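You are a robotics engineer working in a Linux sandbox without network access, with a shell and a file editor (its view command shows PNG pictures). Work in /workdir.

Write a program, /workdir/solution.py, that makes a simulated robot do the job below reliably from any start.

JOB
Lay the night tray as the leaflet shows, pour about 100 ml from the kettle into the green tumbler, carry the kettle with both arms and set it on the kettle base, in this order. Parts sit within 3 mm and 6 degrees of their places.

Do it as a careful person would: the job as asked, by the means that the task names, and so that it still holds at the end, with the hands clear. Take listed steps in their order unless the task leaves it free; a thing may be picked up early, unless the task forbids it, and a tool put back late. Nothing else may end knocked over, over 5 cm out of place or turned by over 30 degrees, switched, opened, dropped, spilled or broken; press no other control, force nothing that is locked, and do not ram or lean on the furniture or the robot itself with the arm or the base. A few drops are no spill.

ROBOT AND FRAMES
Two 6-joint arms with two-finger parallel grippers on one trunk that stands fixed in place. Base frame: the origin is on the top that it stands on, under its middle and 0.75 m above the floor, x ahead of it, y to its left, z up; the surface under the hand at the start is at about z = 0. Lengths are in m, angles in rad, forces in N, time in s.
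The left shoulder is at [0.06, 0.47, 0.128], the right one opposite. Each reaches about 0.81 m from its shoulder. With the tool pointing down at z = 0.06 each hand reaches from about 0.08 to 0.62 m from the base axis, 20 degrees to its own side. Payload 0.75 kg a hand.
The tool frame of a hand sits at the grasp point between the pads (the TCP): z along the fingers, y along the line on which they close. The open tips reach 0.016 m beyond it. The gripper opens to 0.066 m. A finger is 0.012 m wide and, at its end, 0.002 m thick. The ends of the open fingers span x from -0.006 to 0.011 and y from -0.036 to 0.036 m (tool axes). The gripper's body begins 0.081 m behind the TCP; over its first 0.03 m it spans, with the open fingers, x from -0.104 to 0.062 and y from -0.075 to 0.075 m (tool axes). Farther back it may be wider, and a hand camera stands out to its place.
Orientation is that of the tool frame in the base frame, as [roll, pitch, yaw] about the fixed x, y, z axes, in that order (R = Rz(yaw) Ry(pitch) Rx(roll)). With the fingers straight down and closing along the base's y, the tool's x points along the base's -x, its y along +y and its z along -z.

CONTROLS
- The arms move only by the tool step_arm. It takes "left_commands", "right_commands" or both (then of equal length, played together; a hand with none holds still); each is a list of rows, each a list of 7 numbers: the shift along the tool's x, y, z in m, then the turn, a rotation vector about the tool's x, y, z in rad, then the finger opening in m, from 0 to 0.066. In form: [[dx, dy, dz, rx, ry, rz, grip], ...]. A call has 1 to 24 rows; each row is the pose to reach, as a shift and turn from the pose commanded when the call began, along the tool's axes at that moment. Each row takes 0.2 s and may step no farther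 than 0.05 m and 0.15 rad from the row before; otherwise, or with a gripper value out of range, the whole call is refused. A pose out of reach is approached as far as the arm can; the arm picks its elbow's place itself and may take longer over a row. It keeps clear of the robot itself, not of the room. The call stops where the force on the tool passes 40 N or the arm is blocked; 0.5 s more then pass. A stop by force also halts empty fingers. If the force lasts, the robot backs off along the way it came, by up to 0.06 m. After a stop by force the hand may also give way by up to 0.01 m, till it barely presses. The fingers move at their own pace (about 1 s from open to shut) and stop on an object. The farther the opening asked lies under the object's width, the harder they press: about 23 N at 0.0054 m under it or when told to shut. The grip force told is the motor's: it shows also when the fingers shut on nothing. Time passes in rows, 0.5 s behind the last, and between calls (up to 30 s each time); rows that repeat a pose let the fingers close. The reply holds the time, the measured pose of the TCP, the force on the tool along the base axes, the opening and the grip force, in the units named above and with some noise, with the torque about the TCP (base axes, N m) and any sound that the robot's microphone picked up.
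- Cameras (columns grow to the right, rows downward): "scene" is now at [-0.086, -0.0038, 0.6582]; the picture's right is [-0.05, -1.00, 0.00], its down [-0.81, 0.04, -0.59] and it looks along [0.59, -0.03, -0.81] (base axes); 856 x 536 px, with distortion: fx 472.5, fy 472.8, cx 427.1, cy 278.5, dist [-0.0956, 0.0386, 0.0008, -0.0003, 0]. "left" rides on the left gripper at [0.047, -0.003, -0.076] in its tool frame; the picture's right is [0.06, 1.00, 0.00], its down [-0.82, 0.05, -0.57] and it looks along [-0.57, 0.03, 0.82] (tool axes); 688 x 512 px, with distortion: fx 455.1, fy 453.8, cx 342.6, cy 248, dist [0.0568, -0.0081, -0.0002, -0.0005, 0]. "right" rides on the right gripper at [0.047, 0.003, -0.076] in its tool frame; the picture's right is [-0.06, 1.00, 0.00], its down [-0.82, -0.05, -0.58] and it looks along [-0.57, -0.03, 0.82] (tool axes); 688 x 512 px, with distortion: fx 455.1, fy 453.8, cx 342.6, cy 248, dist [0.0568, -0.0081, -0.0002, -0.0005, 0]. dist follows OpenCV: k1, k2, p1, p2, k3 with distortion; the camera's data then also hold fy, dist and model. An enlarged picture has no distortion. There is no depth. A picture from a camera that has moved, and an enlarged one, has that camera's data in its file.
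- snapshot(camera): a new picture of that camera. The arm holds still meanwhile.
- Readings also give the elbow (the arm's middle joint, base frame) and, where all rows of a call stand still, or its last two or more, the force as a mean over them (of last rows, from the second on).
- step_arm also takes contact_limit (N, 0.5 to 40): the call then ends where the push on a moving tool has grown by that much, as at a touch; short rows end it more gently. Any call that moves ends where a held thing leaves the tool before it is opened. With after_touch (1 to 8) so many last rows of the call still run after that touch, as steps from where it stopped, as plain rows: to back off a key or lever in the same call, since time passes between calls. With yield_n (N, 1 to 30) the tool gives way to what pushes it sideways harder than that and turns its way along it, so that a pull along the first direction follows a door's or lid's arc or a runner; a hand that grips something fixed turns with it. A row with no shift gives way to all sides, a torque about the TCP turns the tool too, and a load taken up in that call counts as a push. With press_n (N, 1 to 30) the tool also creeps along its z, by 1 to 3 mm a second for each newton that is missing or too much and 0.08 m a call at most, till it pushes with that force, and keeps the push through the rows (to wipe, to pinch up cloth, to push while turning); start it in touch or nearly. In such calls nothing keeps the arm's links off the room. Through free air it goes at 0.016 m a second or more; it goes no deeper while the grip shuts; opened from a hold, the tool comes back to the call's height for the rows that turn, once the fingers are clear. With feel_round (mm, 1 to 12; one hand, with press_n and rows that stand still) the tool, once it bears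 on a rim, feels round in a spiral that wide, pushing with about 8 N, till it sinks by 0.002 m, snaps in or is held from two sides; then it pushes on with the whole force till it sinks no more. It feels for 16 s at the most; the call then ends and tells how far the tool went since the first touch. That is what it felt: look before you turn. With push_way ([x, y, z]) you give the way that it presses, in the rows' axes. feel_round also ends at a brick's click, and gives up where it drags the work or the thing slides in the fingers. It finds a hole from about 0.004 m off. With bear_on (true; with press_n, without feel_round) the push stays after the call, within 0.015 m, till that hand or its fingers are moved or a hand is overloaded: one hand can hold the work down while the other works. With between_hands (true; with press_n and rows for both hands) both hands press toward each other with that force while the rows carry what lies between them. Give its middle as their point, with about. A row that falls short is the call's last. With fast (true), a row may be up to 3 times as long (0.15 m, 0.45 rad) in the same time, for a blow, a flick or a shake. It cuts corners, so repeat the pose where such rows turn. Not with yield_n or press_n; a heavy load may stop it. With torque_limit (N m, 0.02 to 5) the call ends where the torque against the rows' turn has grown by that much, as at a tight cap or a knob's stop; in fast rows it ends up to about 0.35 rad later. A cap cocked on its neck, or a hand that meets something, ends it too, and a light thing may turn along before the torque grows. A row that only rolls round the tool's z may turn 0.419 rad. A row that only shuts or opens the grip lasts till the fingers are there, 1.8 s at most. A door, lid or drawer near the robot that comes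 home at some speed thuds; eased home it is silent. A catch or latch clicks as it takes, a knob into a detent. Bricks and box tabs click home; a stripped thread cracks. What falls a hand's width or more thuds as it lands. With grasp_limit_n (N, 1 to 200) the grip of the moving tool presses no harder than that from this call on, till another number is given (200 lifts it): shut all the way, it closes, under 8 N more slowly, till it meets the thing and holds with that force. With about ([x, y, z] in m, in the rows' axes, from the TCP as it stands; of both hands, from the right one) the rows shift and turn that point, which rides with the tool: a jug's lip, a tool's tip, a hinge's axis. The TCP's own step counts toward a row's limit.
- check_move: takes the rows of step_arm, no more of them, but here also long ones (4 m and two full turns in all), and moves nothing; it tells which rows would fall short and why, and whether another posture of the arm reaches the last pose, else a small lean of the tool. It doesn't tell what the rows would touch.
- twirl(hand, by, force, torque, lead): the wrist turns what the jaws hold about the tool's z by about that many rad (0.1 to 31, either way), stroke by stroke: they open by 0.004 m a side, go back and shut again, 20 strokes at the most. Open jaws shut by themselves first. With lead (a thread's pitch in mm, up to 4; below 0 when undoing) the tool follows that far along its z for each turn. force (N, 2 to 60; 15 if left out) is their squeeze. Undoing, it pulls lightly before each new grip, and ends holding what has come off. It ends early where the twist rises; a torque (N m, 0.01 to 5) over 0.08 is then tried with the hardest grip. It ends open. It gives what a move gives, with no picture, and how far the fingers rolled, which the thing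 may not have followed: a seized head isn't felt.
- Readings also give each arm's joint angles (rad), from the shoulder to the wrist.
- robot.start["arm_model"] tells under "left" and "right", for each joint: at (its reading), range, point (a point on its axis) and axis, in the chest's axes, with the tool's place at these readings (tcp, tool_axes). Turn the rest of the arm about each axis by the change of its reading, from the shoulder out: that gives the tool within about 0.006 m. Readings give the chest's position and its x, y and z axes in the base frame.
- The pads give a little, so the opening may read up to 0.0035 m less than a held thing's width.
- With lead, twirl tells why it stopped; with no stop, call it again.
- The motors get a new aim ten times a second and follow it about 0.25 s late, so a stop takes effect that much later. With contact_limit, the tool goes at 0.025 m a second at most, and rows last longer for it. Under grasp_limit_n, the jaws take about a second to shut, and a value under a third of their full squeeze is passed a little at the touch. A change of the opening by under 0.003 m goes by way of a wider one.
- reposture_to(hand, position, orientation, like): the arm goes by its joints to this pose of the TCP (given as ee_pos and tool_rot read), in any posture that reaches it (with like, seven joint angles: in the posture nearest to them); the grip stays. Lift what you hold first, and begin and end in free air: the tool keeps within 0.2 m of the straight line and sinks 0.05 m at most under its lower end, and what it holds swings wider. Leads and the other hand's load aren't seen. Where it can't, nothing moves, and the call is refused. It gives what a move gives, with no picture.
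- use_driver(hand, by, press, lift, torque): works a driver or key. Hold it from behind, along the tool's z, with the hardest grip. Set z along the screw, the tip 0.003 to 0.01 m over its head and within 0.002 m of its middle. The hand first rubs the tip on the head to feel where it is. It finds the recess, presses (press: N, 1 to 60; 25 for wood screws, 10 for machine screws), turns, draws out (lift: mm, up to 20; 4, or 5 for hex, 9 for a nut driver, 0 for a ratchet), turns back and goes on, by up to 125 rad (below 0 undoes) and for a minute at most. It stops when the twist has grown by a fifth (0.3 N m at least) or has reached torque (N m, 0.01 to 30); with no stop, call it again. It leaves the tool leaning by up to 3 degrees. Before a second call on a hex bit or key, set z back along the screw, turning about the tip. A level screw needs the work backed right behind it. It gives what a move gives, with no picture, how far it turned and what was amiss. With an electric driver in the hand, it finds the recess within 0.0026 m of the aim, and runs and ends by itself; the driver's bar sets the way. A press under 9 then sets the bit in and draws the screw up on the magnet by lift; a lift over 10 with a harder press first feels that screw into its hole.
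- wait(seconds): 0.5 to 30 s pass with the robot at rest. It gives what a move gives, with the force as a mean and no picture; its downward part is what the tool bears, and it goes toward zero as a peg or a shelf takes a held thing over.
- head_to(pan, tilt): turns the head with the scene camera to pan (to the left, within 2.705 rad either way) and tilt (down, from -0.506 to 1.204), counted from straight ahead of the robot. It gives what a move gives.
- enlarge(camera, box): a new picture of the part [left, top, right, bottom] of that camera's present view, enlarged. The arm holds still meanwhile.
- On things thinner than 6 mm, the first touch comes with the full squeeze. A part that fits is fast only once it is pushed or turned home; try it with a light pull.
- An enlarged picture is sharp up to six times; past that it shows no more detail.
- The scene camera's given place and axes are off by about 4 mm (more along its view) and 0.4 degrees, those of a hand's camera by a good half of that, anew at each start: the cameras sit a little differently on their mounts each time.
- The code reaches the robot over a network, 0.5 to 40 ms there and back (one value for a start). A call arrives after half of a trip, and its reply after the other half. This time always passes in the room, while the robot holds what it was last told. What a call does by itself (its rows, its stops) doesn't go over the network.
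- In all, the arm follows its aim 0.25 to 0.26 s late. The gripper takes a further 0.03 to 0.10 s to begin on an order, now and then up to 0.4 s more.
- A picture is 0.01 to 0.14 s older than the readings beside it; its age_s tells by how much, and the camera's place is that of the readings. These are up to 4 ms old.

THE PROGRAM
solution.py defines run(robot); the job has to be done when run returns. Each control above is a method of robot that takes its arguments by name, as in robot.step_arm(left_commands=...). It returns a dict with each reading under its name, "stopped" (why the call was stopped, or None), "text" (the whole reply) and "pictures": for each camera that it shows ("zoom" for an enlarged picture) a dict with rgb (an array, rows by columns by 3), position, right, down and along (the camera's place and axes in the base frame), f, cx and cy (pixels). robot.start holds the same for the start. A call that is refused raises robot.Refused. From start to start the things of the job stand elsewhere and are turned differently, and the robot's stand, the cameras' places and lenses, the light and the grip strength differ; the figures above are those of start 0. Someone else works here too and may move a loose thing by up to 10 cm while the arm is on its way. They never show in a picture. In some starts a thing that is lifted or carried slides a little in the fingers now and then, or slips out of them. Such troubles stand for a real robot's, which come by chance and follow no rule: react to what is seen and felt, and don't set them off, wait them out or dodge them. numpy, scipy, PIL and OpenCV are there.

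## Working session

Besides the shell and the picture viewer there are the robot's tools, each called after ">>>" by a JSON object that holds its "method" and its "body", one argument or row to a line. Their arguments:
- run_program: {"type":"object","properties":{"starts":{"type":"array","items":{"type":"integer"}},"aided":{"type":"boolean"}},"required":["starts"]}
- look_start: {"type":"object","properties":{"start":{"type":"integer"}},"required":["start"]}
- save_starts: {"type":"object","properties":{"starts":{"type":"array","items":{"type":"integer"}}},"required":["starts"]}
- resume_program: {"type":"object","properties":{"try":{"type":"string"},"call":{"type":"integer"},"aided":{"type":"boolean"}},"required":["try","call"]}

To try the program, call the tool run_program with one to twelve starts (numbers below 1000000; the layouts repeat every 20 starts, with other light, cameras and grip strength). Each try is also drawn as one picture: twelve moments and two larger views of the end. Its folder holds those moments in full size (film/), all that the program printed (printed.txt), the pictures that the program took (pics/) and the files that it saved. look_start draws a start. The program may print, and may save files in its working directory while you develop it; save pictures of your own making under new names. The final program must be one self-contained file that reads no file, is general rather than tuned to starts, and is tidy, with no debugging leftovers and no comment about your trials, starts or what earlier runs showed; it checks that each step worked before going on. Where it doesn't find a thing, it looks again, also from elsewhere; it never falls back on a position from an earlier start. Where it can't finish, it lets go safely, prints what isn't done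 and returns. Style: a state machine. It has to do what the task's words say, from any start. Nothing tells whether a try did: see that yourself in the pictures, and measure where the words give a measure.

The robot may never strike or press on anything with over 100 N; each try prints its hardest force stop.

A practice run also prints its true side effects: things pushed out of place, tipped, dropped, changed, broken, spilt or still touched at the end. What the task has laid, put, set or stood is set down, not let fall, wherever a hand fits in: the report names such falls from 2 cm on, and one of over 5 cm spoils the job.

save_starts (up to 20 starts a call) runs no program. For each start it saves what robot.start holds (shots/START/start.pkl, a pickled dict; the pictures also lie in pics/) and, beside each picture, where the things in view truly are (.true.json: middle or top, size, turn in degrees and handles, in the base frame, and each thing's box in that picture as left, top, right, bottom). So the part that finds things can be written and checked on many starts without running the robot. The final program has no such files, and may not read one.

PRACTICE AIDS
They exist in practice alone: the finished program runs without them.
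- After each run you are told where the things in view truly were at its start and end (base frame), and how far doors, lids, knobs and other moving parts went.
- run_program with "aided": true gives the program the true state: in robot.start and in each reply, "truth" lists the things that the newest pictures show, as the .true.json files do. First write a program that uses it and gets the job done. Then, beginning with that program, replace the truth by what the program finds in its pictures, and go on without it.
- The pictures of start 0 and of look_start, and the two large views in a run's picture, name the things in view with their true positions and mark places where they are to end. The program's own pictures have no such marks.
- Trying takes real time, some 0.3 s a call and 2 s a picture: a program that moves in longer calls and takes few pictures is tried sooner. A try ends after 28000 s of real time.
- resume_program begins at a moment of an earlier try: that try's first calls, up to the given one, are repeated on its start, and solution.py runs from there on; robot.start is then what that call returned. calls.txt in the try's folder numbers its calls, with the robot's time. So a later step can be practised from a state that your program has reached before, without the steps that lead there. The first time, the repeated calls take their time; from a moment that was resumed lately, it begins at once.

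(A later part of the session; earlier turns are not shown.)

```bash
cd /workdir && ls && ls src dev runs && wc -l src/*.py dev/*.py
```

```text
dev
mont.py
pics
runs
shots
solution.py
src
start0
v
dev:
base.py
cal.pkl
cal9.py
dbg.py
dry.py
e1.py
e2.py
e3.py
e4.py
e5.py
e6.py
lib.py
show.py
vis.py

runs:
002_start0
003_start0
004_start29
004_start9
005_start9
006_start9
007_start29
007_start9
008_start9
009_start9

src:
a_geometry.py
b_robot.py
f_kettle.py
  179 src/a_geometry.py
  218 src/b_robot.py
  144 src/f_kettle.py
   82 dev/base.py
   30 dev/cal9.py
   29 dev/dbg.py
   20 dev/dry.py
   18 dev/e1.py
   27 dev/e2.py
   47 dev/e3.py
   72 dev/e4.py
   74 dev/e5.py
   34 dev/e6.py
   11 dev/lib.py
   11 dev/show.py
   75 dev/vis.py
 1071 total
```

```bash
cd /workdir && cat src/a_geometry.py src/b_robot.py
```

```text
"""Lay the night tray, pour 100 ml into its tumbler and set the kettle back with both arms.

Poses are 4 x 4 matrices in the base frame, and most geometry takes whole arrays of them.
"""
import itertools
import math

import cv2
import numpy as np
from scipy.spatial.transform import Rotation

MM = 1e-3
DEG = math.pi / 180
X, Y, Z = np.eye(3)


class Trouble(Exception):
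    """A step did not work out."""


# ---------------------------------------------------------------------------------- geometry

def mm(*values):
    return np.array(values, float) * MM


def norm(v):
    return np.linalg.norm(v, axis=-1)


def unit(v):
    return v / (norm(v)[..., None] + 1e-12)


def dot(a, b):
    return (a * b).sum(-1)


def wrap(angle):
    return (angle + math.pi) % (2 * math.pi) - math.pi


def heading(v):
    return np.arctan2(v[..., 1], v[..., 0])


def shift(p):
    p = np.asarray(p, float)
    pose = np.tile(np.eye(4), p.shape[:-1] + (1, 1))
    pose[..., :3, 3] = p
    return pose


def spin(axis, angle=1.0):
    """The pose that turns by the rotation vector axis * angle."""
    v = np.asarray(axis, float) * np.asarray(angle, float)[..., None]
    pose = shift(np.zeros(v.shape))
    pose[..., :3, :3] = Rotation.from_rotvec(v.reshape(-1, 3)).as_matrix().reshape(v.shape + (3,))
    return pose


def frame(origin, z, y):
    """The pose with this z axis and a y axis as near to y as can be."""
    z = unit(np.asarray(z, float))
    x = unit(np.cross(y, z))
    pose = shift(origin + 0 * x)
    pose[..., :3, :3] = np.stack([x, np.cross(z, x), z + 0 * x], -1)
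    return pose


def origin(pose):
    return pose[..., :3, 3]


def turning(pose):
    """The pose without its shift."""
    return shift(-origin(pose)) @ pose


def inverse(pose):
    return np.swapaxes(turning(pose), -1, -2) @ shift(-origin(pose))


def about(point, motion):
    return shift(point) @ motion @ shift(-np.asarray(point))


def turned(pose, vectors):
    return vectors @ np.swapaxes(pose[..., :3, :3], -1, -2)


def placed(pose, points):
    points = np.asarray(points, float)
    return turned(pose, points) + (origin(pose) if points.ndim == 1 else origin(pose)[..., None, :])


def twist(x):
    """The pose of a shift x[:3] and a rotation vector x[3:]."""
    return shift(x[..., :3]) @ spin(x[..., 3:])


def untwist(pose):
    turn = Rotation.from_matrix(pose[..., :3, :3].reshape(-1, 3, 3)).as_rotvec()
    return np.concatenate([origin(pose), turn.reshape(origin(pose).shape)], -1)


def between(a, b, count):
    """Poses on the straight way from a (left out) to b."""
    share = np.arange(1, count + 1) / count
    way = untwist(inverse(a) @ b)
    return a @ twist(share[:, None] * way)


def lean(pose):
    return np.arccos(np.clip(pose[..., 2, 2], -1, 1))


def levelled(pose):
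    """The pose turned the short way until its z points up."""
    return shift(origin(pose)) @ spin(unit(np.cross(pose[..., :3, 2], Z)), lean(pose)) @ turning(pose)


def circle(count):
    angle = (np.arange(count) + 0.5) * 2 * math.pi / count
    return np.stack([np.cos(angle), np.sin(angle), 0 * angle], -1)


def lattice(low, high, spacing):
    """Points on the faces of a box."""
    axes = [np.linspace(a, b, 1 + max(1, math.ceil((b - a) / spacing))) for a, b in zip(low, high)]
    points = np.array(list(itertools.product(*axes)))
    return points[((points == low) | (points == high)).any(1)]


class Solid:
    """A box, or the upright cylinder that fills it."""

    def __init__(self, low, high, is_round=False, pose=np.eye(4)):
        self.low, self.high, self.is_round, self.pose = np.array(low), np.array(high), is_round, pose

    def at(self, pose):
        return Solid(self.low, self.high, self.is_round, pose @ self.pose)

    def distance(self, points):
        half = (self.high - self.low) / 2
        local = np.abs(placed(inverse(self.pose), points) - self.low - half)
        if self.is_round:
            beyond = [np.hypot(local[..., 0], local[..., 1]) - half[0], local[..., 2] - half[2]]
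        else:
            beyond = [local[..., k] - half[k] for k in range(3)]
        outside = np.sqrt(sum(np.maximum(b, 0) ** 2 for b in beyond))
        return outside + np.minimum(np.maximum.reduce(beyond), 0)

    def points(self, spacing=1.0):
        if not self.is_round:
            return placed(self.pose, lattice(self.low, self.high, spacing))
        half = (self.high - self.low) / 2
        heights = np.linspace(-half[2], half[2], 1 + math.ceil(2 * half[2] / spacing))
        rings = circle(20) * half[0] + heights[:, None, None] * Z
        return placed(self.pose, rings.reshape(-1, 3) + self.low + half)


def block(length, width, bottom, top, x=0, y=0):
    """A box from measures in mm."""
    return Solid(mm(x - length / 2, y - width / 2, bottom), mm(x + length / 2, y + width / 2, top))


def drum(radius, bottom, top):
    """A cylinder from measures in mm."""
    return Solid(mm(-radius, -radius, bottom), mm(radius, radius, top), True)


def clearance(points, solids, radii=0.0):
    """The least distance from each set of balls to the solids."""
    least = np.full(points.shape[:-2], 1.0)
    for solid in solids:
        least = np.minimum(least, (solid.distance(points) - radii).min(-1))
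    return least


# ---------------------------------------------------------------------------------- the arms

UPPER_ARM, FOREARM, HAND = mm(59.55, 0, 300), 0.3, 0.1997
REACH = 0.594
JOINT_LOW = np.array([-2.0, -1.1, 0.25, -2.85, 0.22, -2.85])
JOINT_HIGH = np.array([2.0, 1.18, 2.75, 2.85, 2.14, 2.85])
OPEN = 0.066

# A joint rests off its aim by its give times its load, and trails it by its drag.
GIVE = mm(6.3, 2.3, 1.6, 14, 10, 70)
DRAG = mm(0.8, 4.5, 1.2, 1.2, 1.5, 1.0)
DRAG_BY_LOAD = mm(0.5, 1.2, 0.8, 1, 1, 0)

# Cuts through a finger in mm: z, least x, greatest x, inner y and outer y beyond the half opening.
FINGER = np.array([(16, -4, 9, 0, 2), (5, -8, 11, 1, 7), (-6, -12, 13, 2, 13), (-19, -18, 16, 3, 20),
                   (-34, -25, 19, 5, 26), (-52, -33, 28, 7, 28), (-77, -33, 28, 7, 28)]) * MM
HAND_SOLIDS = [block(68, 150, -103, -77, x=-4), block(20, 20, -98, -78, x=53),
               block(82, 56, -142, -98, x=-79)]
HAND_POINTS = np.vstack([solid.points(0.03) for solid in HAND_SOLIDS])
TRUNK = [drum(22, 0, 700), drum(45, 0, 30)] + [
    solid.at(shift([0.06, y, 0])) for y in (-0.47, 0.47) for solid in (drum(115, 0, 20), drum(65, 0, 160))]


def fingers(opening):
    """Corner points of both fingers in the tool frame, as [finger, cut, corner]."""
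    z, x0, x1, inner, outer = FINGER.T
    one = np.stack([np.stack([x, y + opening / 2, z], -1) for x in (x0, x1) for y in (inner, outer)], 1)
    return np.stack([one, one * [1, -1, 1]])


def ideal_links(q):
    """The frames of the six joints and of the tool, seen from the shoulder."""
    waist = spin(Z, q[..., 0])
    upper = waist @ spin(Y, q[..., 1])
    fore = upper @ shift(UPPER_ARM) @ spin(Y, q[..., 2] - math.pi / 2)
    rolled = fore @ shift(FOREARM * X) @ spin(X, q[..., 3])
    bent = rolled @ spin(Y, q[..., 4])
    hand = bent @ spin(X, q[..., 5])
    tool = hand @ shift(HAND * X) @ spin(Y, math.pi / 2)
    return np.stack([waist, upper, fore, rolled, bent, hand, tool], -3)


def ideal_joints(tool):
    """The joint angles that bring the tool there (wrist bent downward), and the arm's stretch."""
    wrist = origin(tool) - HAND * tool[..., :3, 2]
    upper, stretch = norm(UPPER_ARM), norm(wrist)
    crook = math.atan2(UPPER_ARM[0], UPPER_ARM[2])
    at_shoulder = np.arccos(np.clip((upper ** 2 + stretch ** 2 - FOREARM ** 2) / (2 * upper * stretch), -1, 1))
    at_elbow = np.arccos(np.clip((upper ** 2 + FOREARM ** 2 - stretch ** 2) / (2 * upper * FOREARM), -1, 1))
    q0 = heading(wrist)
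    q1 = np.arccos(wrist[..., 2] / stretch) - at_shoulder - crook
    q2 = math.pi - at_elbow + crook
    m = spin(Y, math.pi / 2 - q1 - q2) @ spin(Z, -q0) @ tool @ spin(Y, -math.pi / 2)
    return np.stack([q0, q1, q2, np.arctan2(m[..., 1, 0], -m[..., 2, 0]), np.arccos(np.clip(m[..., 0, 0], -1, 1)),
                     np.arctan2(m[..., 0, 1], m[..., 0, 2])], -1), stretch


class Arm:
    """One arm: what its motors read, where it truly is, and what it was last told."""

    def __init__(self, side):
        self.side = side
        self.sign = 1 if side == "right" else -1
        self.shoulder = shift([0.06, -0.47 * self.sign, 0.128])
        self.errors = np.zeros(18)  # of the joints' zeros, of the arm's mount and of its camera's mount
        self.q = self.told = self.aim = None
        self.way = np.ones(6)
        self.trim = np.zeros(6)
        self.load = np.zeros(3)
        self.grip = self.width = OPEN
        self.squeeze = 0.0

    def read(self, reply):
        angles = np.array(reply[self.side + "_joint angles"])
        self.q = angles[[0, 1, 3, 4, 5, 6]] * [self.sign, 1, 1, self.sign, 1, self.sign]
        self.reading = shift(reply[self.side + "_ee_pos"]) @ spin(
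            Rotation.from_euler("xyz", reply[self.side + "_tool_rot"]).as_rotvec())
        exact = ideal_joints(inverse(self.shoulder) @ self.reading)[0]
        if np.abs(exact - self.q).max() < 0.02:
            self.q = exact
        self.width = reply[self.side + "_grip_width"]
        self.squeeze = reply[self.side + "_gripper_force"]

    def ideal_tool(self, q):
        return self.shoulder @ ideal_links(q)[..., 6, :, :]

    def links(self, q, errors=None):
        errors = self.errors if errors is None else errors
        return self.shoulder @ twist(errors[6:12]) @ ideal_links(q + errors[:6])

    def tool(self, q=None):
        return self.links(self.q if q is None else q)[..., 6, :, :]

    def solve(self, tool):
        """Joint readings for true tool poses, and how far (rad) they keep from the arm's limits."""
        q, stretch = ideal_joints(inverse(self.shoulder @ twist(self.errors[6:12])) @ tool)
        q = q - self.errors[:6]
        room = np.minimum(q - JOINT_LOW, JOINT_HIGH - q).min(-1)
        elbow_out = -np.sin(q[..., 1] + 0.2) * np.sin(q[..., 0]) * self.sign * 0.3
        return q, np.minimum.reduce([room, (REACH - stretch) * 10, (0.09 - elbow_out) * 10])

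    def limbs(self, q):
        """Balls that fill the wrist, the forearm and the upper arm."""
        links = self.links(q)
        shoulder, elbow, wrist, tip = (origin(links[..., k, :, :])[..., None, :] for k in (0, 2, 3, 6))
        points = [a + (b - a) * np.linspace(start, end, count)[:, None] for a, b, start, end, count in
                  ((wrist, tip, 0, 0.36, 3), (elbow, wrist, 0, 0.88, 8), (shoulder, elbow, 0.55, 0.85, 3))]
        return np.concatenate(points, -2), np.full(14, 0.04)

    def body(self, q, opening):
        """Balls for all that moves."""
        hand = placed(self.tool(q), np.vstack([fingers(opening).reshape(-1, 3), HAND_POINTS]))
        limbs, radii = self.limbs(q)
        return np.concatenate([hand, limbs], -2), np.r_[np.zeros(hand.shape[-2]), radii]

    def torques(self, q):
        """What the arm's weight and its load put on each joint."""
        links = self.links(q)
        at = origin(links)
        axes = np.array([links[k, :3, axis] for k, axis in enumerate((2, 1, 1, 0, 1, 0))])
        torque = dot(np.cross(at[6] - at[:6], self.load), axes)
        for start, end, share, weight, joints in ((1, 2, 0.74, 7.8, 2), (2, 3, 0.49, 10.9, 3), (3, 6, 0.52, 11, 5)):
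            middle = at[start] + share * (at[end] - at[start])
            torque[:joints] += dot(np.cross(middle - at[:joints], -weight * Z), axes[:joints])
        return torque

    def command(self, q):
        """The pose to ask for so that the soft joints go on to q."""
        moved = np.abs(q - self.aim) > 0.0015
        self.way = np.where(moved, np.sign(q - self.aim), self.way)
        self.aim = np.where(moved, q, self.aim)
        torque = self.torques(q)
        return self.ideal_tool(q + self.trim - GIVE * torque + self.way * (DRAG + DRAG_BY_LOAD * np.abs(torque)))

    def line(self, tool, step, start=None):
        """Joint readings along the straight way to a tool pose, in steps of about this length."""
        start = self.tool(self.aim) if start is None else start
        way = untwist(inverse(start) @ tool)
        count = max(1, math.ceil(max(norm(way[:3]), 0.2 * norm(way[3:])) / step))
        q, room = self.solve(between(start, tool, count))
        if room.min() < -0.1:
            raise Trouble(f"the {self.side} arm cannot reach along that line")
        return list(q)


class Rig:
    """Moves the arms along lists of joint readings."""

    def __init__(self, robot):
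        self.robot = robot
        self.left, self.right = self.arms = Arm("left"), Arm("right")
        self.take(robot.start)
        for arm in self.arms:
            arm.told, arm.aim = arm.reading, arm.q

    def take(self, reply):
        self.reply = reply
        for arm in self.arms:
            arm.read(reply)

    def wait(self, seconds):
        self.take(self.robot.wait(seconds=seconds))

    def reposture(self, arm, q):
        """Goes by the joints; afterwards the commanded pose is known exactly."""
        pose = arm.ideal_tool(q)
        like = np.insert(q * [arm.sign, 1, 1, arm.sign, 1, arm.sign], 2, 0.0)
        self.take(self.robot.reposture_to(
            hand=arm.side, position=origin(pose).tolist(), like=like.tolist(),
            orientation=Rotation.from_matrix(pose[:3, :3]).as_euler("xyz").tolist()))
        arm.told, arm.aim = pose, q

    def play(self, paths, **options):
        """Runs {arm: list of joint readings}, one a row; the lists are equally long."""
        arms = list(paths)
        poses = [[arm.told for arm in arms]]
        for step in zip(*paths.values()):
            targets = [arm.command(q) for arm, q in zip(arms, step)]
            ways = untwist(inverse(np.array(poses[-1])) @ np.array(targets))
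            count = 1 + int(max(norm(ways[:, :3]).max() / 0.048, norm(ways[:, 3:]).max() / 0.14))
            poses += zip(*(between(a, b, count) for a, b in zip(poses[-1], targets)))
        poses = np.array(poses[1:])
        for part in np.array_split(poses, math.ceil(len(poses) / 24)):
            rows = {}
            for k, arm in enumerate(arms):
                steps = untwist(inverse(arm.told) @ part[:, k])
                rows[arm.side + "_commands"] = np.c_[steps, np.full(len(steps), arm.grip)].tolist()
                arm.told = part[-1, k]
            self.take(self.robot.step_arm(**rows, **options))
            if self.reply["stopped"]:
                for arm in arms:
                    arm.told, arm.aim = arm.reading, arm.q
                raise Trouble(self.reply["stopped"])

    def slide(self, arm, tool, step=0.012, **options):
        """Moves the tool straight to a pose."""
        self.play({arm: arm.line(tool, step)}, **options)

    def swing(self, goals):
        """Moves {arm: joint readings} evenly by the joints, starting and ending gently."""
        span = max(np.abs((q - arm.aim) * [1.6, 1.6, 1.2, 0.8, 0.9, 0.7]).max() for arm, q in goals.items())
        share = np.linspace(0, 1, 3 + int(span / 0.075))[1:]
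        share -= 0.12 * np.sin(2 * math.pi * share)
        self.play({arm: [arm.aim + s * (q - arm.aim) for s in share] for arm, q in goals.items()})

    def set_grip(self, arms, opening, **options):
        """Moves only the fingers, and waits till they are there."""
        for arm in arms:
            arm.grip = opening
        rows = {arm.side + "_commands": [[0, 0, 0, 0, 0, 0, opening]] * 3 for arm in arms}
        self.take(self.robot.step_arm(**rows, **options))
        for _ in range(4):
            before = [arm.width for arm in arms]
            self.wait(0.5)
            if max(abs(arm.width - width) for arm, width in zip(arms, before)) < 0.0006:
                break
```

```bash
cd /workdir && cat src/f_kettle.py dev/dbg.py dev/e5.py dev/e6.py
```

```text
# ---------------------------------------------------------------------------------- carrying the kettle

# The kettle's frame lies on the table under its axis when it stands on its base; x points to the handle.
KETTLE_WALL = np.array([(78, 20), (76, 60), (70.5, 100), (63, 140), (54, 175), (51, 189)]) * MM
SPOUT = mm(-77, 0, 179)
KETTLE_MIDDLE = mm(3, 0, 80)
KETTLE_WEIGHT = 10.5
KETTLE_BODY = [drum(78, 15, 85), drum(73, 85, 130), drum(65, 130, 170), drum(55, 170, 201),
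               block(30, 30, 150, 185, x=-63)]
KETTLE_HANDLE = [block(75, 40, 165, 205, x=85), block(30, 36, 30, 180, x=118)]
KETTLE_POINTS = np.vstack([circle(20) * np.interp(z, *KETTLE_WALL.T[::-1]) + z * Z for z in np.linspace(0.015, 0.189, 10)]
                          + [SPOUT, mm(-66, 0, 162), mm(0, 0, 201), mm(133, 0, 135), mm(122, 0, 60)])
# Places on the handle for each hand: the point, and the way the handle runs there.
HANDLE_PLACES = {"left": [(mm(68, 0, 188), X)],
                 "right": [(mm(119, 0, 105), unit(mm(-14, 0, -99))), (mm(114, 0, 80), unit(mm(-27, 0, -96)))]}
FIRST_TILT, LAST_TILT = 20 * DEG, 72 * DEG


class Grip:
    """One hand's hold on the handle. The pads let the handle pivot, so the hand need not tilt all the way."""

    def __init__(self, place, swing, pitch, flipped, pivot):
        point, along = place
        across = turned(spin(along, swing), Y)
        self.pose = frame(point, np.cross(across, along), across) @ spin(Y, pitch) @ spin(Z, math.pi * flipped)
        self.pivot = pivot * (-1 if flipped else 1)

    def at(self, tilt):
        return self.pose @ spin(Y, self.pivot * np.minimum(tilt, 45 * DEG))


class Pour:
    """The kettle's way from its base to a tumbler, and the two grips that can follow it."""

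    def __init__(self, rig, rest, rim, solids):
        self.rest, self.rim, self.solids = rest, rim, solids
        plans = [self.plan(rig, turn * DEG) for turn in range(-15, 61, 15)]
        cost, self.turn, self.heights, self.grips = min(plans, key=lambda plan: plan[0])
        if not np.isfinite(cost):
            raise Trouble("no way to pour with both hands")

    def pose(self, tilt):
        """The kettle with its spout over the tumbler."""
        facing = spin(Z, self.turn) @ turning(self.rest)
        height = np.interp(tilt, *self.heights)
        spout = self.rim + turned(facing, 0.008 * X) + height[..., None] * Z
        return shift(spout) @ facing @ spin(Y, -tilt) @ shift(-SPOUT)

    def approach(self):
        """Poses from the base to the start of the pour, with their tilts."""
        lifted, last = shift(0.03 * Z) @ self.rest, self.pose(np.array(FIRST_TILT))
        poses = between(lifted @ shift(KETTLE_MIDDLE), last @ shift(KETTLE_MIDDLE), 12) @ shift(-KETTLE_MIDDLE)
        share = np.arange(1, 13) / 12
        poses[:, 2, 3] += 0.055 * np.sin(math.pi * share)
        poses = np.concatenate([[self.rest, lifted], poses])
        return poses, lean(poses)

    def plan(self, rig, turn):
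        tilts = np.linspace(FIRST_TILT, LAST_TILT, 14)
        self.turn, lowest = turn, np.full(len(tilts), 0.25)
        for height in np.arange(0.2, 0.02, -0.005):
            self.heights = tilts, np.full(len(tilts), height)
            points = placed(self.pose(tilts), KETTLE_POINTS)
            free = (clearance(points, self.solids) > 0.016) & (points[..., 2].min(-1) > 0.03)
            lowest[free] = height
        self.heights = tilts, np.maximum.accumulate(lowest[::-1])[::-1]
        poses, first_tilts = self.approach()
        if clearance(placed(poses[1:], KETTLE_POINTS), self.solids).min() < 0.012:
            return (np.inf,) + 3 * (None,)
        poses, tilts = np.concatenate([poses, self.pose(tilts)]), np.r_[first_tilts, tilts]
        costs, grips = zip(*(self.best_grip(arm, poses, tilts) for arm in rig.arms))
        return sum(costs) + 30 * self.heights[1][6:].mean() + 0.3 * abs(turn), turn, self.heights, dict(zip(rig.arms, grips))

    def best_grip(self, arm, poses, tilts):
        if arm.side == "left":
            choices = itertools.product([0], range(-40, 11, 10), [0, 0.4, 0.8])
        else:
            choices = itertools.product(range(-30, 31, 10), range(-50, 1, 10), [0.4, 0.7, 1, 1.3])
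        best = np.inf, None
        for (swing, pitch, pivot), place, flipped in itertools.product(choices, HANDLE_PLACES[arm.side], (0, 1)):
            grip = Grip(place, swing * DEG, pitch * DEG, flipped, pivot)
            held = grip.at(tilts)
            q, room = arm.solve(poses @ held)
            cost = 0.6 * pivot + (swing / 30) ** 2 + 0.08 / (room.min() + 0.03) + 3 * place[0][2]
            if room.min() < 0 or cost > best[0] or np.abs(np.diff(q, axis=0)).max() > 0.6:
                continue
            points, radii = arm.body(q, 0.05)
            gap = min(clearance(points, self.solids + TRUNK[:2], radii).min(), (points[..., 2] - radii).min())
            own = placed(held, np.vstack([fingers(0.045).reshape(-1, 3), HAND_POINTS]))
            if gap < 0.012 or clearance(own, KETTLE_BODY).min() < 0.002 or clearance(
                    placed(held, HAND_POINTS), KETTLE_HANDLE).min() < 0.012:
                continue
            best = min(best, (cost + 0.02 / gap, grip), key=lambda pair: pair[0])
        return best


class Carrier:
    """Moves the kettle with both hands, and keeps the soft arms from sagging under it."""

    def __init__(self, rig, grips):
        self.rig, self.grips = rig, grips
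        self.points = np.array([origin(grips[arm].pose) for arm in rig.arms])
        self.offsets = np.zeros((2, 3))
        self.kettle = self.tilt = None
        self.share = 0.0

    def postures(self, kettle, tilt, share):
        """Joint readings for both arms; also sets the load each one bears."""
        upper, lower = placed(kettle, self.points)
        span, weight = lower - upper, -share * KETTLE_WEIGHT * Z
        on_lower = np.cross(np.cross(placed(kettle, KETTLE_MIDDLE) - upper, weight), span) / (span @ span)
        on_lower += 0.5 * (weight @ span) / (span @ span) * span
        self.rig.left.load, self.rig.right.load = weight - on_lower, on_lower
        return [arm.solve(shift(offset) @ kettle @ self.grips[arm].at(tilt))[0]
                for arm, offset in zip(self.rig.arms, self.offsets)]

    def move(self, kettle, tilt, share=1.0, step=0.01, gain=0.6):
        """Goes to a pose, bearing this share of the weight, and learns from where the hands come to rest."""
        travel = norm(placed(kettle, KETTLE_POINTS) - placed(self.kettle, KETTLE_POINTS)).max()
        count = 1 + int(travel / step)
        middle = shift(KETTLE_MIDDLE)
        poses = between(self.kettle @ middle, kettle @ middle, count) @ inverse(middle)
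        postures = [self.postures(pose, t, share) for pose, t in zip(poses, np.linspace(self.tilt, tilt, count + 1)[1:])]
        self.rig.play(dict(zip(self.rig.arms, zip(*postures))))
        self.kettle, self.tilt, self.share = kettle, tilt, share
        misses = self.misses()
        self.offsets += gain * misses
        return norm(misses).max()

    def misses(self):
        """How far each hand is from its place, without the part that only stretches the handle."""
        wanted = placed(self.kettle, self.points)
        misses = wanted - [origin(arm.tool()) for arm in self.rig.arms]
        along = unit(wanted[1] - wanted[0])
        return misses - np.outer([-0.5, 0.5], along * ((misses[1] - misses[0]) @ along))

    def felt(self):
        """The kettle's pose as the hands tell it."""
        wanted = placed(self.kettle, self.points)
        hands = wanted - self.misses()
        swing = np.cross(unit(wanted[1] - wanted[0]), unit(hands[1] - hands[0]))
        return shift(hands.mean(0)) @ spin(swing) @ shift(-wanted.mean(0)) @ self.kettle


import pickle, time
np.set_printoptions(precision=2,suppress=True,linewidth=170)
CAL9={'left':np.array([-19.7462,-10.2792,-5.0712,31.9687,-31.3286,14.9452,-6.1302,0.8242,-1.8008,7.5895,11.0268,2.7228])*1e-3,
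'right':np.array([-13.9323,-12.4464,-2.2104,53.6334,-0.8883,-16.8066,-0.0581,-3.1291,0.1254,-0.8275,8.4856,-0.3543])*1e-3}
def load_cal(rig):
    for a in rig.arms:
        c=CAL9[a.side];a.errors[:6]=c[:6];a.errors[6:12]=untwist(inverse(a.shoulder)@twist(c[6:])@a.shoulder)
class Log:
    def __init__(s,rig): s.rig=rig;s.log=[];s.shots=[];s.scene=None
    def note(s,tag,**kw):
        s.log.append(dict(tag=tag,r={k:v for k,v in s.rig.reply.items() if k!='pictures'},arms={a.side:dict(q=a.q.copy(),aim=a.aim.copy(),told=a.told.copy(),way=a.way.copy(),trim=a.trim.copy(),load=a.load.copy(),tq=a.torques(a.q)) for a in s.rig.arms},**kw))
    def snap(s,cam,tag='',box=None):
        r=s.rig.robot.snapshot(camera=cam) if box is None else s.rig.robot.enlarge(camera=cam,box=box)
        p=r['pictures'][cam if box is None else 'zoom']
        s.shots.append(dict(tag=tag,cam=cam,pic=p,r={k:v for k,v in s.rig.reply.items() if k!='pictures'},truth=r.get('truth')));return p
    def zoom(s,P,size,tag='',aspect=1.6):
        p=s.scene;d=np.array(P)-p['position'];z=d@p['along'];x,y=d@p['right']/z,d@p['down']/z
        k=1+p['dist'][0]*(x*x+y*y)+p['dist'][1]*(x*x+y*y)**2
        u,v=p['f']*x*k+p['cx'],p['f']*y*k+p['cy'];w=p['f']*size/z/2
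        return s.snap('scene',tag,[max(0,int(u-w*aspect)),max(0,int(v-w)),min(856,int(u+w*aspect)),min(536,int(v+w))])
    def thing(s,n): return [o for o in s.shots[-1]['truth'] if o['name']==n]
    def save(s): pickle.dump(dict(log=s.log,shots=s.shots),open('data.pkl','wb'))
def err(arm,T): return np.r_[origin(arm.tool())-origin(T),untwist(arm.tool()@inverse(T))[3:]]*1e3
def settle(rig,g,arm,T,n=3,back=.012,tag='settle'):
    for i in range(n):
        if i: rig.slide(arm,shift(back*Z)@T)
        rig.slide(arm,T,.006);print(tag,i,err(arm,T));g.note(tag);arm.trim+=arm.solve(T)[0]-arm.q
def park(arm): return arm.solve(frame(np.array([.26,-.42*arm.sign,.33]),-Z,Y))[0]

K9=shift([.4835,.285,0])@spin(Z,-93*DEG);TR9=shift([.26,.16,0])@spin(Z,-90*DEG)
L9=shift([.512,-.275,0])@spin(Z,-math.pi/2)
SOL9=[block(250,120,0,15).at(TR9),block(45,45,0,62).at(shift([.464,.047,0])@spin(Z,31*DEG)),drum(20,0,45).at(shift([.157,.08,0])),
      block(420,60,0,282,0,30).at(L9@shift(mm(0,-96,0))@spin(X,-20*DEG)),drum(40,0,100).at(shift([.405,.444,0]))]
KS9=[s.at(K9) for s in KETTLE_BODY+KETTLE_HANDLE]
def safe(rig,goals,sol):
    for a,q in goals.items():
        p,r=a.body(a.aim+np.linspace(0,1,30)[:,None]*(q-a.aim),a.grip);c=clearance(p,sol,r).min();print('gap',a.side,round(c,3))
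        assert c>.005
    rig.swing(goals)
def run(robot):
    rig=Rig(robot);g=Log(rig);load_cal(rig)
    try:
        for a in rig.arms: rig.reposture(a,park(a))
        rig.take(robot.head_to(pan=0,tilt=.95));g.scene=g.snap('scene','all')
        tray=TR9;a=rig.left
        def transfer(name,P,G,Q,low):
            T=P@G;up=shift(.08*Z)
            safe(rig,{a:a.solve(up@T)[0]},SOL9+KS9);print('swing',err(a,up@T));g.note('swing')
            settle(rig,g,a,T@shift(-.06*Z),2);g.snap('left','hover')
            rig.slide(a,T,.008);print('down',err(a,T));g.note('down');g.snap('left','around')
            rig.set_grip([a],0);print('grip',a.width,a.squeeze,err(a,T));g.snap('left','held');G=inverse(P)@a.tool();print(g.thing(name))
            rig.slide(a,shift(.01*Z)@T,.005);print('up10',err(a,shift(.01*Z)@T));g.note('up')
            rig.slide(a,up@T);print('up',err(a,up@T));g.note('up');g.snap('left','lifted');print(g.thing(name))
            d=turned(Q,unit(low));edge=placed(Q,low)
            tip=about(edge,spin(np.cross(Z,d),7*DEG))@Q
            safe(rig,{a:a.solve(shift(.07*Z)@Q@G)[0]},SOL9+KS9);print('swing',err(a,shift(.07*Z)@Q@G))
            A=shift(.016*Z-.003*d)@tip@G
            settle(rig,g,a,A,4);g.snap('left','over');g.zoom(origin(Q)+.05*Z,.16,'over')
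            for tag,B in(('dip',shift(.0075*Z-.003*d)@tip@G),('side',shift(.0075*Z+.001*d)@tip@G),('right',shift(.004*Z+.0005*d)@Q@G),('seat',shift(-.002*Z)@Q@G)):
                rig.slide(a,B,.003);print(tag,err(a,B),rig.reply['left_contact_force']);g.note(tag);g.zoom(origin(Q)+.05*Z,.16,tag)
            g.snap('left','seat');print(g.thing(name),g.thing('bamboo night tray'))
            rig.slide(a,Q@G,.003);rig.set_grip([a],OPEN);rig.slide(a,Q@G@shift(-.07*Z));print('away',err(a,Q@G@shift(-.07*Z)));g.zoom(origin(Q)+.05*Z,.16,'done');print(g.thing(name),g.thing('bamboo night tray'))
        P=shift([.304,-.026,.008])@spin(Z,-75*DEG);G=frame(.088*Z,turned(spin(Y,-8*DEG),-Z),Y)
        transfer('green tumbler',P,G,shift(placed(tray,mm(-75,0,5)))@spin(Z,-80*DEG),mm(26.5,0,0))
        rig.slide(a,shift(.06*Z)@a.tool())
        safe(rig,{a:park(a)},SOL9+KS9);g.snap('scene','all')
        for a in rig.arms: rig.reposture(a,park(a))
        kettle(robot,rig,g)
    finally: g.save()
def kettle(robot,rig,g):
    rim=placed(TR9,mm(-75,0,115));sol=SOL9+[drum(29,-110,0).at(shift(rim))]
    p=Pour(rig,K9,rim,sol);print(p.turn/DEG,p.heights[1]*1e3)
    for a in rig.arms:
        T=K9@p.grips[a].at(0);B=T@shift(-.05*Z);q=a.solve(B)[0]
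        safe(rig,{a:a.solve(shift([-.03,0,.05] if a.side=='left' else [-.06,-.02,.12])@B)[0]},sol+KS9)
        safe(rig,{a:q},sol+KS9);settle(rig,g,a,B,1);settle(rig,g,a,T,1)
    rig.set_grip(rig.arms,0);print([(a.width,a.squeeze) for a in rig.arms])
    c=Carrier(rig,p.grips);c.kettle,c.tilt=K9,0.;c.points=np.array([placed(inverse(K9),origin(a.tool())) for a in rig.arms])
    for a,pt in zip(rig.arms,c.points):p.grips[a].pose[:3,3]=pt
    def step(T,t,tag,share=1.,**kw):
        c.move(T,t,share,**kw);F=c.felt();g.note(tag,want=T,felt=F)
        print(tag,'t%.1f'%rig.reply['clock'],'tilt %.1f felt %.1f'%(t/DEG,lean(F)/DEG),'miss',(c.misses()*1e3).round(0).ravel(),'off',(c.offsets*1e3).round(0).ravel(),rig.reply['text'].split('head pan')[1][25:].replace('\n',' '))
    for z,s in((.002,.4),(.006,.8),(.012,1),(.02,1)):step(shift(z*Z)@K9,0.,'lift',s,gain=.4)
    poses,tilts=p.approach()
    for T,t in list(zip(poses,tilts))[1::2]:step(T,t,'carry')
    g.zoom([.3,.17,.2],.4,'k');print(g.thing('kettle'))
    first=None
    for th in np.arange(22,73,2.):
        step(p.pose(np.array(th*DEG)),th*DEG,'tilt');g.zoom(rim-[0,0,.02],.22,'t%d'%th,1)
        t=g.thing('green tumbler');print('      ',[(k['tilt'],k['yaw']) for k in g.thing('kettle')],t if th==22 or t!=last else '');last=t
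        im=cv2.GaussianBlur(g.shots[-1]['pic']['rgb'],(0,0),2).astype(float)
        if 'sound' in rig.reply['text'] or 'hear' in rig.reply['text'] or any(k not in('name','centre','size','yaw','tilt','foot_top_z','box') for o in t for k in o):
            first=first or th
        if first and th>=first+2:break
    for k in range(6):rig.wait(1);g.zoom(rim-[0,0,.02],.22,'w',1);print(g.thing('green tumbler'),rig.reply['text'].split('head pan')[1][25:])
    for t in (th-10,30,20):step(p.pose(np.array(t*DEG)),t*DEG,'back')
    g.zoom(rim-[0,0,.055],.14,'after',1)
    for T,t in list(zip(poses,tilts))[::-2]:step(T,t,'home')
    for z,s in((.015,1),(.015,1),(.006,1),(0,.8),(-.002,.3),(0,0)):step(shift(z*Z)@K9,0.,'down',s,gain=.6*(z>.005))
    rig.set_grip(rig.arms,OPEN)
    for a in rig.arms:a.load*=0;rig.slide(a,a.tool()@shift(-.05*Z))
    g.zoom([.4,.22,.1],.4,'k');print(g.thing('kettle'))

K9=shift([.4835,.285,0])@spin(Z,-93*DEG);TR9=shift([.26,.16,0])@spin(Z,-90*DEG)
L9=shift([.512,-.275,0])@spin(Z,-math.pi/2)
SOL9=[block(250,120,0,15).at(TR9),block(45,45,0,62).at(shift([.464,.047,0])@spin(Z,31*DEG)),drum(20,0,45).at(shift([.157,.08,0])),
      block(420,60,0,282,0,30).at(L9@shift(mm(0,-96,0))@spin(X,-20*DEG)),drum(40,0,100).at(shift([.405,.444,0]))]
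KS9=[s.at(K9) for s in KETTLE_BODY+KETTLE_HANDLE]
def safe(rig,goals,sol):
    for a,q in goals.items():
        p,r=a.body(a.aim+np.linspace(0,1,30)[:,None]*(q-a.aim),a.grip);c=clearance(p,sol,r).min();print('gap',a.side,round(c,3))
        assert c>.005
    rig.swing(goals)

def run(robot):
    D=pickle.load(open('/workdir/runs/009_start9/data.pkl','rb'));L=D['log'][-1]
    robot.start=dict(L['r']);rig=Rig(robot);g=Log(rig);load_cal(rig);g.scene=D['shots'][0]['pic']
    rim=placed(TR9,mm(-75,0,115));sol=SOL9+[drum(29,-110,0).at(shift(rim))]
    p=Pour(rig,K9,rim,sol)
    for a in rig.arms:
        d=L['arms'][a.side];a.told,a.aim,a.way,a.trim,a.grip=d['told'],d['aim'],d['way'],d['trim'],0.
    c=Carrier(rig,p.grips);c.kettle,c.tilt=L['want'],72*DEG
    c.points=np.array([placed(inverse(L['felt']),origin(a.tool())) for a in rig.arms])
    for a,pt in zip(rig.arms,c.points):p.grips[a].pose[:3,3]=pt
    c.offsets=np.array([origin(a.tool(a.aim)) for a in rig.arms])-placed(c.kettle,c.points)
    Grip.at=lambda s,t:s.pose@spin(Y,s.pivot*(np.minimum(t,45*DEG)+1.5*np.maximum(t-72*DEG,0)))
    def step(T,t,tag,share=1.,**kw):
        c.move(T,t,share,**kw);F=c.felt();g.note(tag,want=T,felt=F)
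        print(tag,'t%.1f'%rig.reply['clock'],'tilt %.1f felt %.1f'%(t/DEG,lean(F)/DEG),'miss',(c.misses()*1e3).round(0).ravel(),'off',(c.offsets*1e3).round(0).ravel(),[round(float(a.solve(a.tool(a.aim))[1]),2) for a in rig.arms],rig.reply['text'].split('head pan')[1][22:].replace('\n',' '))
    try:
        for th in np.arange(73,87,1.):
            step(p.pose(np.array(th*DEG)),th*DEG,'tilt');rig.wait(1);g.zoom(rim-[0,0,.04],.14,'t%d'%th,1)
            print('      ',[(k['tilt'],k['yaw']) for k in g.thing('kettle')],rig.reply['text'].split('head pan')[1][22:])
        for th in np.arange(85,60,-3.):step(p.pose(np.array(th*DEG)),th*DEG,'back',step=.004)
        g.zoom(rim-[0,0,.04],.14,'after',1)
    finally:g.save()
```

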